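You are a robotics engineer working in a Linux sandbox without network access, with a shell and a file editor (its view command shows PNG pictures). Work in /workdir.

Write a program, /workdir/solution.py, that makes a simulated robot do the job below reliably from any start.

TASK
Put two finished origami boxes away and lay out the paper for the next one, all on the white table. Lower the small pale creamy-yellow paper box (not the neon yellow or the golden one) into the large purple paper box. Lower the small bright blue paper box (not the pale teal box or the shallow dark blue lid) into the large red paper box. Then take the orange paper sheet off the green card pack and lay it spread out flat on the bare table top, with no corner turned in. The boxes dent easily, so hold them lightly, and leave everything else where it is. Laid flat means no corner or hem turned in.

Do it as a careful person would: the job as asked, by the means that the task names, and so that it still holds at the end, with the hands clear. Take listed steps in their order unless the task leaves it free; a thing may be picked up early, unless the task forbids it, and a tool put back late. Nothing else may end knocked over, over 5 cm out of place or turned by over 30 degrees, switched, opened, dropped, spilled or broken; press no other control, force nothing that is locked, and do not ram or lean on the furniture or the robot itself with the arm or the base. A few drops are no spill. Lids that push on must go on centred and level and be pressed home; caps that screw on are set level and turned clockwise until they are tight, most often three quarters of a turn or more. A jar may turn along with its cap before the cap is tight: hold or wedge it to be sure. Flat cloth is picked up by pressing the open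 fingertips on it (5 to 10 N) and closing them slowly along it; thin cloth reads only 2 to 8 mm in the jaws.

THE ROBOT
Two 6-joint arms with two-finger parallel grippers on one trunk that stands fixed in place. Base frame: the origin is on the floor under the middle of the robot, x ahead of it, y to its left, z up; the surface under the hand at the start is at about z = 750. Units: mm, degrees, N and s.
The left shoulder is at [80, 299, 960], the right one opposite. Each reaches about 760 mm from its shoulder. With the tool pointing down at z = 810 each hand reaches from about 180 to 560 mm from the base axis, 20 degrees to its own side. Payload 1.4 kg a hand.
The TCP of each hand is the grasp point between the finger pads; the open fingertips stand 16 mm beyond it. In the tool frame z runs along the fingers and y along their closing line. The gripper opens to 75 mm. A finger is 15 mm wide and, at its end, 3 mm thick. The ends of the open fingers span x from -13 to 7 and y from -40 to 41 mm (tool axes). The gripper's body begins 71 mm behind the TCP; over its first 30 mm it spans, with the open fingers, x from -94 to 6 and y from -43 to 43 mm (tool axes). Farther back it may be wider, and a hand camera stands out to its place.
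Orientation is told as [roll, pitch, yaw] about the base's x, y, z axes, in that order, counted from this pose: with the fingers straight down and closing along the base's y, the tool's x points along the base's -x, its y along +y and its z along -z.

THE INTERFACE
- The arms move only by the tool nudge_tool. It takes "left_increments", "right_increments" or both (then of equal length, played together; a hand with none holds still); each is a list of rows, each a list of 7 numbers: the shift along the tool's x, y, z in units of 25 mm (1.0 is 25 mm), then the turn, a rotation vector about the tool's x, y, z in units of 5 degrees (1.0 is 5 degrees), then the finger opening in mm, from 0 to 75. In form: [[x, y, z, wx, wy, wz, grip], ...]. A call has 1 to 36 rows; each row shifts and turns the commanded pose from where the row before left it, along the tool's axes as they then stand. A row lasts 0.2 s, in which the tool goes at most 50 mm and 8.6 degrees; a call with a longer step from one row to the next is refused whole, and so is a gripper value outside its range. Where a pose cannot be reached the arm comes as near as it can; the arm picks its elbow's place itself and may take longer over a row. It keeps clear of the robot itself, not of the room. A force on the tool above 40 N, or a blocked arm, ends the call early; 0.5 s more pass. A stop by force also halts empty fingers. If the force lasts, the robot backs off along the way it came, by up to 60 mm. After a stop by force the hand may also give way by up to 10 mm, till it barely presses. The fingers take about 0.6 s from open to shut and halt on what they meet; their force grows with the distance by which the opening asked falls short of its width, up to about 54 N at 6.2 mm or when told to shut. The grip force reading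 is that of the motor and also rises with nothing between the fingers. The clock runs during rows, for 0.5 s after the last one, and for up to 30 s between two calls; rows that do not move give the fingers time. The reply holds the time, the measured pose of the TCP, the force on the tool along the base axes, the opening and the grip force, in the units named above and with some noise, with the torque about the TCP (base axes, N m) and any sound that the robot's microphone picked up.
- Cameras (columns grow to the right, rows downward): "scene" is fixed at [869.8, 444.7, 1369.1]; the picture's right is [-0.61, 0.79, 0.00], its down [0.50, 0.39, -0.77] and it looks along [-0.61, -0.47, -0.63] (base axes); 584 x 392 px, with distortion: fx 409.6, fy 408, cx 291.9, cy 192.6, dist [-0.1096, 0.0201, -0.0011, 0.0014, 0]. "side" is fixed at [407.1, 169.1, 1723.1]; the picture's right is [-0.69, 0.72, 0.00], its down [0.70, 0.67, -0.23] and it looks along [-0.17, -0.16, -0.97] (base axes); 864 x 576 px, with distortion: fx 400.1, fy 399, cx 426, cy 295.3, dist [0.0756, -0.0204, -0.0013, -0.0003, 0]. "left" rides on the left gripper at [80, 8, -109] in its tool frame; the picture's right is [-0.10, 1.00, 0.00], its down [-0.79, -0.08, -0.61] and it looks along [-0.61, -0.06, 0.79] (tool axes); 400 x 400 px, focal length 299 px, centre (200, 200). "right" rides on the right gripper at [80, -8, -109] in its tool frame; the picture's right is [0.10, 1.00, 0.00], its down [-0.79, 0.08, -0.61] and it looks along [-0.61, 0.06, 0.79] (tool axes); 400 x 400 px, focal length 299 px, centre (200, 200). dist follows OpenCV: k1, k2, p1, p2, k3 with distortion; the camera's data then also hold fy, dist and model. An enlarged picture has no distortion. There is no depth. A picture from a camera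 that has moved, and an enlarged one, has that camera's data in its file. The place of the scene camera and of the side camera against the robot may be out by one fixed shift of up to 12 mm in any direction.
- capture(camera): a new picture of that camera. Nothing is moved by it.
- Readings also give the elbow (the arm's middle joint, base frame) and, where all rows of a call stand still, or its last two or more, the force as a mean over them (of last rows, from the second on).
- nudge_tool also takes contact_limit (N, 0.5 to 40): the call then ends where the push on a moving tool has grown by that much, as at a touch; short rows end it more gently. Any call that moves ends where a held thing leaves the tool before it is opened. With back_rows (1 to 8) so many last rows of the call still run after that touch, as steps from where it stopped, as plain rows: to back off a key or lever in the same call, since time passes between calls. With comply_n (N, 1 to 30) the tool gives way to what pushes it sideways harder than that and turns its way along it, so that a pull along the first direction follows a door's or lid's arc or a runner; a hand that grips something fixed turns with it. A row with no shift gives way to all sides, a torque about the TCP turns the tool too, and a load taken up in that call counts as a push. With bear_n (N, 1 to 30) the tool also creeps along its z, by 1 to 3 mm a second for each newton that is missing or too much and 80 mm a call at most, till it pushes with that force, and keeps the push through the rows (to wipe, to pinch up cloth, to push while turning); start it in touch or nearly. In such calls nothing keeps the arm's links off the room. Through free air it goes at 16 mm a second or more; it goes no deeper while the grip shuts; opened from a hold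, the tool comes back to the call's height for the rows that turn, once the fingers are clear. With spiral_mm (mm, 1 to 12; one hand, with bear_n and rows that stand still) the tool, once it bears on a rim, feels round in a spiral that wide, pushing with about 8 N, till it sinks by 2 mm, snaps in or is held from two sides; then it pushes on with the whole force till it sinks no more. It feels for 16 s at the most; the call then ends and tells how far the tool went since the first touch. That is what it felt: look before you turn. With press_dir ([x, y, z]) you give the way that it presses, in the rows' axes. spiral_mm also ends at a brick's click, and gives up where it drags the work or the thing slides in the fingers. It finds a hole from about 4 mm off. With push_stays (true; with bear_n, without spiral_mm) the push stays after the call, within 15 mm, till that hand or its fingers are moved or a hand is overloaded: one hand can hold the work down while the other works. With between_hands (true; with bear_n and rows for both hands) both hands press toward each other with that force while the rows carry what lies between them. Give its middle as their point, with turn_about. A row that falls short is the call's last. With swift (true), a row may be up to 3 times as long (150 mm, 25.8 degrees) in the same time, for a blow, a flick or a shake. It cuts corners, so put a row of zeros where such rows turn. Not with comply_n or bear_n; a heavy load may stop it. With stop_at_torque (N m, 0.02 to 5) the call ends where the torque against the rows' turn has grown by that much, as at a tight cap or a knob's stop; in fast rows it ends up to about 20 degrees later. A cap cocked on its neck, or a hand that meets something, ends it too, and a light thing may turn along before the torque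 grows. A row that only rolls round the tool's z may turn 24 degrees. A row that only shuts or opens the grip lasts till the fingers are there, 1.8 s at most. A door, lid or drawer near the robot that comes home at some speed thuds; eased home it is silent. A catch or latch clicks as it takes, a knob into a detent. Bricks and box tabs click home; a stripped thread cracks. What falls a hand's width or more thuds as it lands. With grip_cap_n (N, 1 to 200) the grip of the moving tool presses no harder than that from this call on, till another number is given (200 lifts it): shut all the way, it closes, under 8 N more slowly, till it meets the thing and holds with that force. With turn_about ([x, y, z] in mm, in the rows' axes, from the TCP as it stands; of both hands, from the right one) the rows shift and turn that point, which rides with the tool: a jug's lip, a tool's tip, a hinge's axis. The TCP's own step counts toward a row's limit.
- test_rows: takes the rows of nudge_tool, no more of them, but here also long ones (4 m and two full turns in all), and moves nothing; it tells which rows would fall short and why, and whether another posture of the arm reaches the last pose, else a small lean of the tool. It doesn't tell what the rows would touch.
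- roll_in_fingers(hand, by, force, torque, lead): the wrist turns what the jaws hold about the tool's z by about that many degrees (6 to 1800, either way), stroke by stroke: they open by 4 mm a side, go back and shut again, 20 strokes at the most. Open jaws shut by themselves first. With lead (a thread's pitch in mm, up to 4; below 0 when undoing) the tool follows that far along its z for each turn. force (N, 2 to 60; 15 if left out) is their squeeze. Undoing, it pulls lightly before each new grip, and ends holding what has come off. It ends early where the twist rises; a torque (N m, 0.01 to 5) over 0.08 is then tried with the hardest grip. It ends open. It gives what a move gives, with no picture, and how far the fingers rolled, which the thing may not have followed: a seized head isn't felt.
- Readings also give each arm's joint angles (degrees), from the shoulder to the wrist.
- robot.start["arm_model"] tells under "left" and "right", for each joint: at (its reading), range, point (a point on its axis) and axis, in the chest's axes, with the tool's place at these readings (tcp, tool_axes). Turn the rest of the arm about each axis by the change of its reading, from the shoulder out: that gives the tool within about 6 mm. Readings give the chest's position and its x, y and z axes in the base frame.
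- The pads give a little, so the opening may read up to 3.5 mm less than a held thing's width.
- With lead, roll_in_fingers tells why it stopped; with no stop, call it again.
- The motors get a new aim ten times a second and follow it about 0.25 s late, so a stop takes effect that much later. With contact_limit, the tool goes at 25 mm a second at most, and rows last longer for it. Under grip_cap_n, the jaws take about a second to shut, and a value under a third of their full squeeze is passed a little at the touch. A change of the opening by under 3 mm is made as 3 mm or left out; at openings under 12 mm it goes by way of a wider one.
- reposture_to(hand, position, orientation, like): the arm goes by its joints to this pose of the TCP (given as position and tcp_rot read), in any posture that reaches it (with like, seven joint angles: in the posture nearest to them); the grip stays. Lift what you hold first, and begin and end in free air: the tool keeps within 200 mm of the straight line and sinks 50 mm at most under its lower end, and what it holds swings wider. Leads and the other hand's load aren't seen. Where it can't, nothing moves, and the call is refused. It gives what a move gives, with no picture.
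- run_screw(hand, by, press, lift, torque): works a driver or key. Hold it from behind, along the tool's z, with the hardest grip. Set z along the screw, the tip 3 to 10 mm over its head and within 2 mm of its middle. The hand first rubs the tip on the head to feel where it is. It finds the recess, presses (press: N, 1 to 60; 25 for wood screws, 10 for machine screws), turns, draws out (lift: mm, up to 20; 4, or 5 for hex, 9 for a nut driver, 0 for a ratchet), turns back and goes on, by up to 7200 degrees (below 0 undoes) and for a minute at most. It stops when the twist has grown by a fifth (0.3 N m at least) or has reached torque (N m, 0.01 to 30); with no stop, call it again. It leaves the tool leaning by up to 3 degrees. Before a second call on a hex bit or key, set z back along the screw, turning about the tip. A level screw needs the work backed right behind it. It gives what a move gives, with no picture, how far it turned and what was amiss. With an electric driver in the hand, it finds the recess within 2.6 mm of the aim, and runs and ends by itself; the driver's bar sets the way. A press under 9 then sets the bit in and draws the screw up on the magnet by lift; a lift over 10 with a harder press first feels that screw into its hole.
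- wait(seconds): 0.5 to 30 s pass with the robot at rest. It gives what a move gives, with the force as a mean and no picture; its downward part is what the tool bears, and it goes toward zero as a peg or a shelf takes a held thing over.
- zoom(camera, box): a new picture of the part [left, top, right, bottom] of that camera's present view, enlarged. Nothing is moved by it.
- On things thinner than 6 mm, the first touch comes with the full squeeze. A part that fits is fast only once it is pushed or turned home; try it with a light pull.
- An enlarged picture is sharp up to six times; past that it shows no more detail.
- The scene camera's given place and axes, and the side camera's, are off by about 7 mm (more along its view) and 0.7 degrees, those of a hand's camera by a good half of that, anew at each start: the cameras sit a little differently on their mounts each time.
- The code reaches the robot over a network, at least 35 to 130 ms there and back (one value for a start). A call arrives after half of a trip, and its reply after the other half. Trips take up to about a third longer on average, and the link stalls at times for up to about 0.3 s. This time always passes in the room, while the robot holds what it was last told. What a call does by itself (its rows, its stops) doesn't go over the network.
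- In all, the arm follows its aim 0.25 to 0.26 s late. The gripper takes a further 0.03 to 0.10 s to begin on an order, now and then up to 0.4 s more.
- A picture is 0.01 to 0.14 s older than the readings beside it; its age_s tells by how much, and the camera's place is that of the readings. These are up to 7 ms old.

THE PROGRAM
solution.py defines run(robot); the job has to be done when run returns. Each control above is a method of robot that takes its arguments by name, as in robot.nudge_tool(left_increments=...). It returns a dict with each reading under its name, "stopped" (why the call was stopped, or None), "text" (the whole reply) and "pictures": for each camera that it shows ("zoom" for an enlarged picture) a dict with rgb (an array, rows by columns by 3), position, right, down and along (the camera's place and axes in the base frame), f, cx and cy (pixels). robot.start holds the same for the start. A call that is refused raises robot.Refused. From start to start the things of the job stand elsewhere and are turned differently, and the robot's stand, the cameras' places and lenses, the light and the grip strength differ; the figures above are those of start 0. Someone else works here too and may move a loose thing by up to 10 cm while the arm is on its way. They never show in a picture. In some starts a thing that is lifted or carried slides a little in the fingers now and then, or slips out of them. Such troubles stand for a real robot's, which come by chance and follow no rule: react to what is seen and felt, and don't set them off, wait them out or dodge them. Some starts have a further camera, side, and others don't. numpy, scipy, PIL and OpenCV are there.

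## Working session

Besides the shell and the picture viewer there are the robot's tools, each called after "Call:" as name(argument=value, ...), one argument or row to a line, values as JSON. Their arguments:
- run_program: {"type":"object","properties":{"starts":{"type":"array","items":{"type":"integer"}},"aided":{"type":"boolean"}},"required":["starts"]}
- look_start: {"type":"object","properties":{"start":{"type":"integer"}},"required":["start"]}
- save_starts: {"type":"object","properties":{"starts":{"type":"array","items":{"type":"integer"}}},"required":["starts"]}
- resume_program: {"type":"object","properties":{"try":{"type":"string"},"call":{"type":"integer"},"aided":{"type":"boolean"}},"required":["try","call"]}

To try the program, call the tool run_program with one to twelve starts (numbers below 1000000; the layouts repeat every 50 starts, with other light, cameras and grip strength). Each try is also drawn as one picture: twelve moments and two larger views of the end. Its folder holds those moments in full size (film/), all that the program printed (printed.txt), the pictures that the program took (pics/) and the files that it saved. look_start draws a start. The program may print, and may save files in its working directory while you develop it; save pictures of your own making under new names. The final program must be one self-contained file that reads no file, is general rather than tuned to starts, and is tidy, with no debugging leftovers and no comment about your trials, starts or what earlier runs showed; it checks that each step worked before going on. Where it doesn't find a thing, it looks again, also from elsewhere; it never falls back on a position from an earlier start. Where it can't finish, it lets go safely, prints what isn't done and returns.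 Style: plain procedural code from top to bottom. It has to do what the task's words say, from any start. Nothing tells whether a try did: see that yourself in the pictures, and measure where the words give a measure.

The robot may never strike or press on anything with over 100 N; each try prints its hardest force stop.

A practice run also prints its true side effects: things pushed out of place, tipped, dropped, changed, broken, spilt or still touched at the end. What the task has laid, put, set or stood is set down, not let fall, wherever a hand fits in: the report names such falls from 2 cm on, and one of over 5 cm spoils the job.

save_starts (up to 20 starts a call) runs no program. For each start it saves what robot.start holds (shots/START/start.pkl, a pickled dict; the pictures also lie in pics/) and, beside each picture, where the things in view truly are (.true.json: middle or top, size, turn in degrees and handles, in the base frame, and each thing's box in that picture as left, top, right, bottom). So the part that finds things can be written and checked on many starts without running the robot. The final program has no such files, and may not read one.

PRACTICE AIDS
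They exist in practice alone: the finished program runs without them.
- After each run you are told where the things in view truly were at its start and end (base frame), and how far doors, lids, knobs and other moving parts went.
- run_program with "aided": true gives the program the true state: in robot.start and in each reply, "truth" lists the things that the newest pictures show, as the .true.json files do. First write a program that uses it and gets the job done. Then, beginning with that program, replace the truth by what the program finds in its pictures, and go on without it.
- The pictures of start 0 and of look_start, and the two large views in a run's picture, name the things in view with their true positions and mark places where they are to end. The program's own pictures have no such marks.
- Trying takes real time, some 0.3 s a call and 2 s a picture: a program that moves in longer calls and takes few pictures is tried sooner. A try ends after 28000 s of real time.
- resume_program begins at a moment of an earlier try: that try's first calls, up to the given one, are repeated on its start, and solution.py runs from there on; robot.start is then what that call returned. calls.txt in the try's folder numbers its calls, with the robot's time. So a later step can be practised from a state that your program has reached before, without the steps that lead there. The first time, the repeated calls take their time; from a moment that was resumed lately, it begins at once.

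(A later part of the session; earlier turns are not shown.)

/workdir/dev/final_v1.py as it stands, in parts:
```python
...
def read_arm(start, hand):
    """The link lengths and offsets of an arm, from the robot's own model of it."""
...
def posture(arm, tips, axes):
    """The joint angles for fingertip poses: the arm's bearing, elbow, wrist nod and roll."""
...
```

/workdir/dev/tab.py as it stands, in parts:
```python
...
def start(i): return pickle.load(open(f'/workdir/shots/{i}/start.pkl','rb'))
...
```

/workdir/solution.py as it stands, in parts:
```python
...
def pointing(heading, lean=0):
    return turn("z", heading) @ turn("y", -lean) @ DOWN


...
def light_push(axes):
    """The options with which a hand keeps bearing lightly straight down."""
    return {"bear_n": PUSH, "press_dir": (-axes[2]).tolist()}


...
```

View /workdir/dev/c.png

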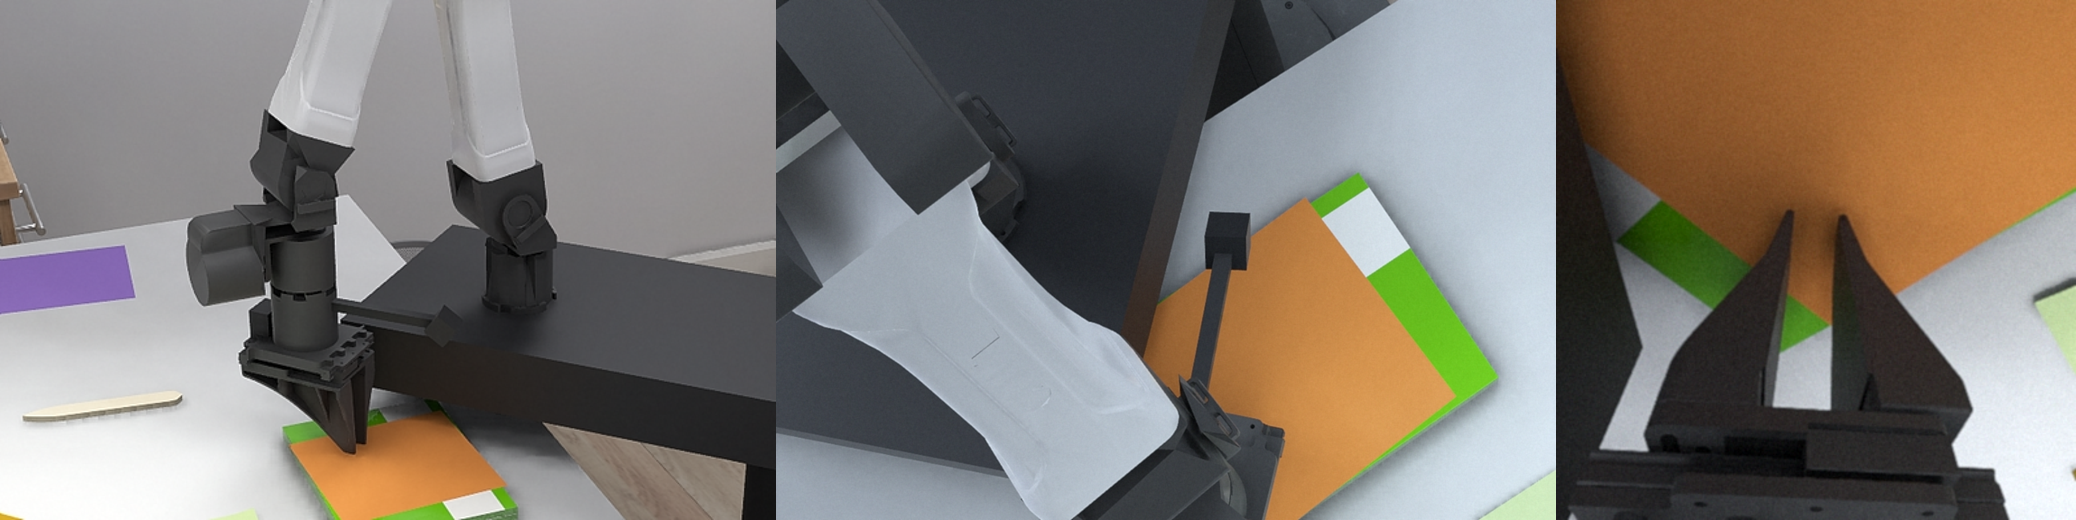

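```bash
cd /workdir && cat > dev/x_probe.py <<'E'

def run(robot):
    r = robot.start
    def show(r): print(r['time_s'], r['stopped'] and r['stopped'][:30], r['right_position'], r['right_force'], r.get('right_mean force'), r['right_moment'], r['right_joint angles'])
    show(r)
    axes = pointing(-90, 0)
    for i in range(6):
        show(robot.nudge_tool(right_increments=[[0.0]*6+[16.0]]*10, **light_push(axes)))
    for i in range(8):
        show(robot.nudge_tool(right_increments=[[0.03,0.04,0,0,0,0,16.0]]*4, **light_push(axes)))
E
cat src/[a-z]_*.py dev/x_probe.py > solution.py
```

```text
(no output)
```

Call:
resume_program(
  try="052_start5005",
  call=147,
)

```text
start 5005: the program ran to its end; ended at 263 s after 14 calls; force stops 1, the hardest at 40 N; side effects: sheet orange is still touched; picture: runs/054_start5005/film.png
truly, at the start (base frame, mm): pale yellow paper box middle [624.0, -297.0, 788.0], turned -110.0 degrees; purple large paper box middle [660.0, 17.0, 768.0], turned -11.0 degrees; blue paper box middle [600.0, -271.0, 763.0], turned -109.0 degrees; red large paper box middle [455.0, -37.0, 768.0], turned -178.0 degrees; orange paper sheet middle [233.0, -346.0, 763.0], its own corners [[226.0, -241.0, 763.0], [128.0, -354.0, 763.0], [241.0, -452.0, 763.0], [339.0, -339.0, 763.0]], 100% lying open; white craft table top [382.0, -382.0, 750.0], turned -135.0 degrees; sealed card pack middle [233.0, -346.0, 756.0], turned -135.0 degrees; pale green paper sheet middle [438.0, -438.0, 751.0], its own corners [[443.0, -332.0, 752.0], [332.0, -434.0, 754.0], [434.0, -544.0, 750.0], [544.0, -443.0, 750.0]], 100% lying open; pale teal paper box middle [582.0, -494.0, 788.0], turned -93.0 degrees; golden yellow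 paper box middle [476.0, -592.0, 763.0], turned -180.0 degrees; green paper box middle [549.0, -524.0, 763.0], turned -166.0 degrees; hot pink paper box middle [606.0, -452.0, 763.0], turned -152.0 degrees; neon yellow paper box middle [642.0, -342.0, 763.0], turned -107.0 degrees; bone folder middle [230.0, -661.0, 753.0], turned -51.0 degrees
truly, at the end (base frame, mm): pale yellow paper box middle [660.0, 11.0, 764.0], turned -11.0 degrees; purple large paper box middle [660.0, 18.0, 768.0], turned -11.0 degrees; blue paper box middle [453.0, -40.0, 764.0], turned -86.0 degrees; red large paper box middle [453.0, -43.0, 768.0], turned -175.0 degrees; orange paper sheet middle [255.0, -327.0, 763.0], its own corners [[247.0, -221.0, 763.0], [149.0, -335.0, 763.0], [263.0, -433.0, 763.0], [361.0, -319.0, 763.0]], 100% lying open; white craft table top [382.0, -382.0, 750.0], turned -135.0 degrees; sealed card pack middle [234.0, -346.0, 756.0], turned -135.0 degrees; pale green paper sheet middle [438.0, -438.0, 751.0], its own corners [[443.0, -332.0, 752.0], [332.0, -434.0, 754.0], [434.0, -544.0, 750.0], [544.0, -443.0, 750.0]], 100% lying open; bone folder middle [230.0, -661.0, 753.0], turned -51.0 degrees; golden yellow paper box middle [476.0, -592.0, 763.0], turned -180.0 degrees; green paper box middle [549.0, -524.0, 763.0], turned -166.0 degrees; pale teal paper box middle [582.0, -494.0, 788.0], turned -93.0 degrees; hot pink paper box middle [606.0, -452.0, 763.0], turned -152.0 degrees; neon yellow paper box middle [641.0, -342.0, 763.0], turned -107.0 degrees; rubber stamp middle [318.0, -813.0, 789.0], turned -125.0 degrees
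236.3 None [224.2, -392.6, 796.5] [0.1, -0.1, 1.5] None [-0.05, 0.04, -0.05] [-39.8, 5.0, 0.0, 146.4, 28.5, 90.0, 50.3]
238.9 None [223.5, -392.3, 787.4] [1.5, -0.1, 2.1] [-0.05, 0.55, 2.66] [-0.01, 0.01, -0.07] [-39.8, 6.9, 0.0, 147.2, 26.0, 90.0, 50.3]
241.6 None [223.7, -392.2, 779.8] [-0.1, 0.6, 2.6] [-0.3, 0.59, 3.04] [-0.03, 0.08, -0.01] [-39.8, 8.7, 0.0, 147.8, 23.5, 90.0, 50.2]
244.2 None [223.8, -392.2, 779.6] [-0.2, 0.5, 6.4] [-0.95, 0.53, 6.01] [-0.05, 0.08, -0.02] [-39.8, 8.8, 0.0, 147.7, 23.5, 89.9, 50.2]
246.8 None [223.8, -392.1, 779.6] [-0.8, 1.1, 6.1] [-0.95, 0.54, 6.1] [-0.07, 0.11, 0.01] [-39.8, 8.8, 0.0, 147.7, 23.5, 89.9, 50.2]
249.4 None [223.9, -392.1, 779.7] [-0.4, 0.7, 6.0] [-0.91, 0.57, 5.79] [-0.06, 0.05, 0.0] [-39.8, 8.8, 0.0, 147.7, 23.5, 89.9, 50.2]
252.0 None [223.9, -392.0, 779.6] [-1.4, 1.2, 6.9] [-1.06, 0.39, 5.82] [-0.03, 0.1, -0.01] [-39.8, 8.8, 0.0, 147.7, 23.5, 89.9, 50.2]
253.4 None [224.6, -390.9, 779.9] [-3.5, -1.4, 5.9] None [-0.03, -0.11, 0.03] [-39.1, 8.8, 0.0, 147.6, 23.7, 90.3, 50.8]
254.5 stopped in row 3 (right hand): [225.4, -391.6, 780.8] [0.0, 0.2, 2.1] None [-0.01, 0.03, 0.03] [-39.0, 8.7, 0.0, 147.4, 24.0, 90.4, 50.8]
255.9 None [227.8, -388.9, 780.6] [-3.5, -0.6, 6.9] None [0.0, -0.04, 0.03] [-38.1, 8.8, 0.0, 147.4, 23.9, 90.3, 51.7]
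257.3 None [231.3, -385.0, 780.6] [-3.0, -0.4, 4.9] None [0.07, 0.08, 0.03] [-36.7, 8.9, 0.0, 147.2, 24.0, 90.3, 53.1]
258.7 None [235.0, -382.0, 780.7] [-2.5, -0.1, 5.3] None [0.0, 0.01, 0.01] [-35.4, 9.3, 0.0, 146.8, 24.2, 90.3, 54.3]
260.1 None [239.4, -378.2, 780.4] [-3.6, -0.9, 8.4] None [0.07, 0.05, 0.06] [-34.0, 9.6, 0.0, 146.4, 24.2, 90.3, 55.7]
261.5 None [243.2, -374.8, 780.7] [-2.9, 0.1, 4.9] None [0.0, -0.02, 0.01] [-32.8, 9.8, 0.0, 146.2, 24.3, 90.2, 57.0]
262.9 None [246.7, -371.7, 780.6] [-4.9, -0.9, 4.8] None [-0.06, -0.07, 0.06] [-31.6, 10.2, 0.0, 145.7, 24.5, 90.2, 58.1]
```

```bash
cd /workdir && cp dev/final_v1.py solution.py; cat runs/054_start5005/printed.txt | cut -c1-200
```

```text
236.3 None [224.2, -392.6, 796.5] [0.1, -0.1, 1.5] None [-0.05, 0.04, -0.05] [-39.8, 5.0, 0.0, 146.4, 28.5, 90.0, 50.3]
238.9 None [223.5, -392.3, 787.4] [1.5, -0.1, 2.1] [-0.05, 0.55, 2.66] [-0.01, 0.01, -0.07] [-39.8, 6.9, 0.0, 147.2, 26.0, 90.0, 50.3]
241.6 None [223.7, -392.2, 779.8] [-0.1, 0.6, 2.6] [-0.3, 0.59, 3.04] [-0.03, 0.08, -0.01] [-39.8, 8.7, 0.0, 147.8, 23.5, 90.0, 50.2]
244.2 None [223.8, -392.2, 779.6] [-0.2, 0.5, 6.4] [-0.95, 0.53, 6.01] [-0.05, 0.08, -0.02] [-39.8, 8.8, 0.0, 147.7, 23.5, 89.9, 50.2]
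246.8 None [223.8, -392.1, 779.6] [-0.8, 1.1, 6.1] [-0.95, 0.54, 6.1] [-0.07, 0.11, 0.01] [-39.8, 8.8, 0.0, 147.7, 23.5, 89.9, 50.2]
249.4 None [223.9, -392.1, 779.7] [-0.4, 0.7, 6.0] [-0.91, 0.57, 5.79] [-0.06, 0.05, 0.0] [-39.8, 8.8, 0.0, 147.7, 23.5, 89.9, 50.2]
252.0 None [223.9, -392.0, 779.6] [-1.4, 1.2, 6.9] [-1.06, 0.39, 5.82] [-0.03, 0.1, -0.01] [-39.8, 8.8, 0.0, 147.7, 23.5, 89.9, 50.2]
253.4 None [224.6, -390.9, 779.9] [-3.5, -1.4, 5.9] None [-0.03, -0.11, 0.03] [-39.1, 8.8, 0.0, 147.6, 23.7, 90.3, 50.8]
254.5 stopped in row 3 (right hand): [225.4, -391.6, 780.8] [0.0, 0.2, 2.1] None [-0.01, 0.03, 0.03] [-39.0, 8.7, 0.0, 147.4, 24.0, 90.4, 50.8]
255.9 None [227.8, -388.9, 780.6] [-3.5, -0.6, 6.9] None [0.0, -0.04, 0.03] [-38.1, 8.8, 0.0, 147.4, 23.9, 90.3, 51.7]
257.3 None [231.3, -385.0, 780.6] [-3.0, -0.4, 4.9] None [0.07, 0.08, 0.03] [-36.7, 8.9, 0.0, 147.2, 24.0, 90.3, 53.1]
258.7 None [235.0, -382.0, 780.7] [-2.5, -0.1, 5.3] None [0.0, 0.01, 0.01] [-35.4, 9.3, 0.0, 146.8, 24.2, 90.3, 54.3]
260.1 None [239.4, -378.2, 780.4] [-3.6, -0.9, 8.4] None [0.07, 0.05, 0.06] [-34.0, 9.6, 0.0, 146.4, 24.2, 90.3, 55.7]
261.5 None [243.2, -374.8, 780.7] [-2.9, 0.1, 4.9] None [0.0, -0.02, 0.01] [-32.8, 9.8, 0.0, 146.2, 24.3, 90.2, 57.0]
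262.9 None [246.7, -371.7, 780.6] [-4.9, -0.9, 4.8] None [-0.06, -0.07, 0.06] [-31.6, 10.2, 0.0, 145.7, 24.5, 90.2, 58.1]
```

```bash
cd /workdir && cat > dev/elb.py <<'E'
import re,glob,pickle,sys,numpy as np
sys.path.insert(0,'dev')
import final_v1 as S
st=pickle.load(open(sorted(glob.glob('shots/*/start.pkl'))[0],'rb'))
arms={h:S.read_arm(st,h) for h in S.HANDS}
rows=[]
for f in sorted(glob.glob('runs/04[3-8]_*/dbg.txt')+glob.glob('runs/04[0-2]_*/dbg.txt')):
    L=open(f).read().splitlines()
    stop='limit at 40' in open(f.replace('dbg','printed')).read()
    last=None;best=0;bp=None
    for l in L:
        m=re.search(r"STROKE \('(\w+)', (-?\d+), (-?\d+), array\(\[([^\]]+)\]",l)
        if m: last=(m[1],int(m[2]),int(m[3]),np.array([float(x) for x in m[4].split(',')]))
        if 'drag' in l and last:
            e=S.posture(arms[last[0]],last[3],S.pointing(last[1],-last[2]))[1,0]
            if e>best: best,bp=e,last
            last=None
    rows.append((round(best,1),f[5:-8],stop,bp))
rows.sort(key=lambda r:-r[0])
for r in rows[:24]: print(*r)
print(len(rows))
E
python3 dev/elb.py; rm -rf dev/__pycache__
```

```text
134.3 046_start4105 False ('right', -90, 0, array([ 224.9, -392.1,  763.2]))
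134.2 044_start3005 False ('right', -90, 0, array([ 225.5, -391.5,  763.5]))
133.9 045_start4055 False ('right', -90, 0, array([ 224.8, -394.7,  763.8]))
133.8 044_start2105 True ('right', -90, 0, array([ 226.3, -393.8,  762.9]))
133.8 045_start4005 False ('right', -90, 0, array([ 224.9, -395.3,  763.1]))
133.8 048_start4205 True ('right', -90, 0, array([ 226.9, -393.1,  762.5]))
133.3 043_start2109 False ('right', -90, 0, array([ 234.1, -388.5,  759.9]))
133.3 047_start4246 False ('right', -90, 0, array([ 244.4, -377.6,  751.1]))
133.2 047_start4196 False ('right', -90, 0, array([ 240.5, -382.9,  754. ]))
132.9 044_start3046 False ('right', -90, 0, array([ 235.5, -390.1,  759.3]))
132.7 046_start4146 False ('right', -90, 0, array([ 244.7, -380.3,  754.5]))
131.2 044_start3019 False ('right', 0, 0, array([ 196. , -432.4,  775.6]))
131.2 046_start4169 False ('right', 0, 0, array([ 195.3, -432.7,  776.8]))
130.5 048_start4035 False ('right', 45, 0, array([ 239. , -422.8,  763.2]))
130.3 048_start4003 False ('right', 0, 0, array([ 126.1, -505.2,  753.4]))
128.5 048_start4036 False ('right', 45, 0, array([ 238. , -443.1,  763.4]))
128.3 047_start4161 False ('right', -135, 0, array([ 173.3, -495.2,  753.4]))
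127.6 043_start2135 False ('right', 45, 0, array([ 243.2, -438.8,  768.4]))
127.4 043_start2111 False ('right', -135, 0, array([ 174.3, -498.4,  756.3]))
127.1 043_start2103 False ('right', -135, 0, array([ 148.9, -507.5,  757.1]))
126.4 044_start3042 False ('right', -135, 0, array([ 180.8, -503. ,  744.6]))
126.1 048_start4311 False ('right', -135, 0, array([ 176.2, -502.9,  758.8]))
126.0 047_start4061 False ('right', -135, 0, array([ 172.6, -505. ,  756.8]))
125.8 043_start2113 False ('right', -135, 0, array([ 187.7, -499.1,  760.5]))
54
```

```bash
cd /workdir && cat > dev/x_probe.py <<'E'

def run(robot):
    r = robot.start
    axes = pointing(-90, 0)
    bot = {"robot": robot, "reading": r, "grip": {"right": 16.0}}
    def nudge(rows, **k):
        bot["reading"] = robot.nudge_tool(right_increments=rows, **k); return bot["reading"]
    def trial(label):
        for i in range(3): r = nudge([[0.0]*6+[16.0]]*10, **light_push(axes))
        stops = []
        for i in range(24):
            s = 1 if i % 2 == 0 else -1
            r = nudge([[0.015*s,0.02*s,0,0,0,0,16.0]]*6, **light_push(axes))
            if r['stopped']: stops.append(i)
        print(label, r['right_position'], r['right_joint angles'][3], r['right_force'], 'stops', stops)
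        nudge([[0,0,-0.15,0,0,0,16.0]]*4)
    trial('here')
    nudge([[0.25,0,0,0,0,0,16.0]]*5)
    trial('inward, more folded')
    nudge([[0,0.3,0,0,0,0,16.0]]*5)
    trial('outward')
    nudge([[-0.15,0.1,0,0,0,0,16.0]]*5)
    trial('outward 2')
E
cat src/[a-z]_*.py dev/x_probe.py > solution.py
```

```text
(no output)
```

Call:
resume_program(
  try="052_start5005",
  call=147,
)

```text
start 5005: the program ran to its end; ended at 452 s after 115 calls; force stops 1, the hardest at 40 N; side effects: none; picture: runs/055_start5005/film.png
truly, at the start (base frame, mm): pale yellow paper box middle [624.0, -297.0, 788.0], turned -110.0 degrees; purple large paper box middle [660.0, 17.0, 768.0], turned -11.0 degrees; blue paper box middle [600.0, -271.0, 763.0], turned -109.0 degrees; red large paper box middle [455.0, -37.0, 768.0], turned -178.0 degrees; orange paper sheet middle [233.0, -346.0, 763.0], its own corners [[226.0, -241.0, 763.0], [128.0, -354.0, 763.0], [241.0, -452.0, 763.0], [339.0, -339.0, 763.0]], 100% lying open; white craft table top [382.0, -382.0, 750.0], turned -135.0 degrees; sealed card pack middle [233.0, -346.0, 756.0], turned -135.0 degrees; pale green paper sheet middle [438.0, -438.0, 751.0], its own corners [[443.0, -332.0, 752.0], [332.0, -434.0, 754.0], [434.0, -544.0, 750.0], [544.0, -443.0, 750.0]], 100% lying open; pale teal paper box middle [582.0, -494.0, 788.0], turned -93.0 degrees; golden yellow paper box middle [476.0, -592.0, 763.0], turned -180.0 degrees; green paper box middle [549.0, -524.0, 763.0], turned -166.0 degrees; hot pink paper box middle [606.0, -452.0, 763.0], turned -152.0 degrees; neon yellow paper box middle [642.0, -342.0, 763.0], turned -107.0 degrees; bone folder middle [230.0, -661.0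, 753.0], turned -51.0 degrees
truly, at the end (base frame, mm): pale yellow paper box middle [660.0, 11.0, 764.0], turned -11.0 degrees; purple large paper box middle [660.0, 18.0, 768.0], turned -11.0 degrees; blue paper box middle [453.0, -40.0, 764.0], turned -86.0 degrees; red large paper box middle [453.0, -43.0, 768.0], turned -175.0 degrees; orange paper sheet middle [239.0, -309.0, 763.0], its own corners [[234.0, -203.0, 763.0], [133.0, -314.0, 763.0], [243.0, -415.0, 763.0], [344.0, -304.0, 763.0]], 100% lying open; white craft table top [382.0, -382.0, 750.0], turned -135.0 degrees; sealed card pack middle [234.0, -346.0, 756.0], turned -135.0 degrees; pale green paper sheet middle [438.0, -438.0, 751.0], its own corners [[443.0, -332.0, 752.0], [332.0, -434.0, 754.0], [434.0, -544.0, 750.0], [544.0, -443.0, 750.0]], 100% lying open; bone folder middle [230.0, -661.0, 753.0], turned -51.0 degrees; golden yellow paper box middle [476.0, -592.0, 763.0], turned -180.0 degrees; green paper box middle [549.0, -524.0, 763.0], turned -166.0 degrees; pale teal paper box middle [582.0, -494.0, 788.0], turned -93.0 degrees; hot pink paper box middle [606.0, -452.0, 763.0], turned -152.0 degrees; neon yellow paper box middle [641.0, -342.0, 763.0], turned -107.0 degrees; rubber stamp middle [318.0, -813.0, 789.0], turned -125.0 degrees
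here [223.9, -391.9, 780.0] 147.6 [0.7, -0.3, 4.6] stops []
inward, more folded [225.8, -359.3, 780.5] 151.4 [3.5, 1.7, 4.4] stops []
outward [265.3, -360.2, 780.2] 144.0 [1.5, 0.4, 5.7] stops []
outward 2 [276.8, -379.4, 780.1] 139.3 [1.3, -0.3, 6.2] stops []
```

```bash
cd /workdir && cp dev/final_v1.py solution.py; grep -c "40 N" runs/044_start2105/printed.txt; grep "40 N" runs/044_start2105/printed.txt | cut -c1-80
```

```text
1
The left hand: stopped in row 33 (left hand): the force on the tool passed its l
```

```bash
cd /workdir && md5sum solution.py dev/final_v1.py
```

```text
57fff037fff3bdc1ff88823acaa0b6e3  solution.py
57fff037fff3bdc1ff88823acaa0b6e3  dev/final_v1.py
```

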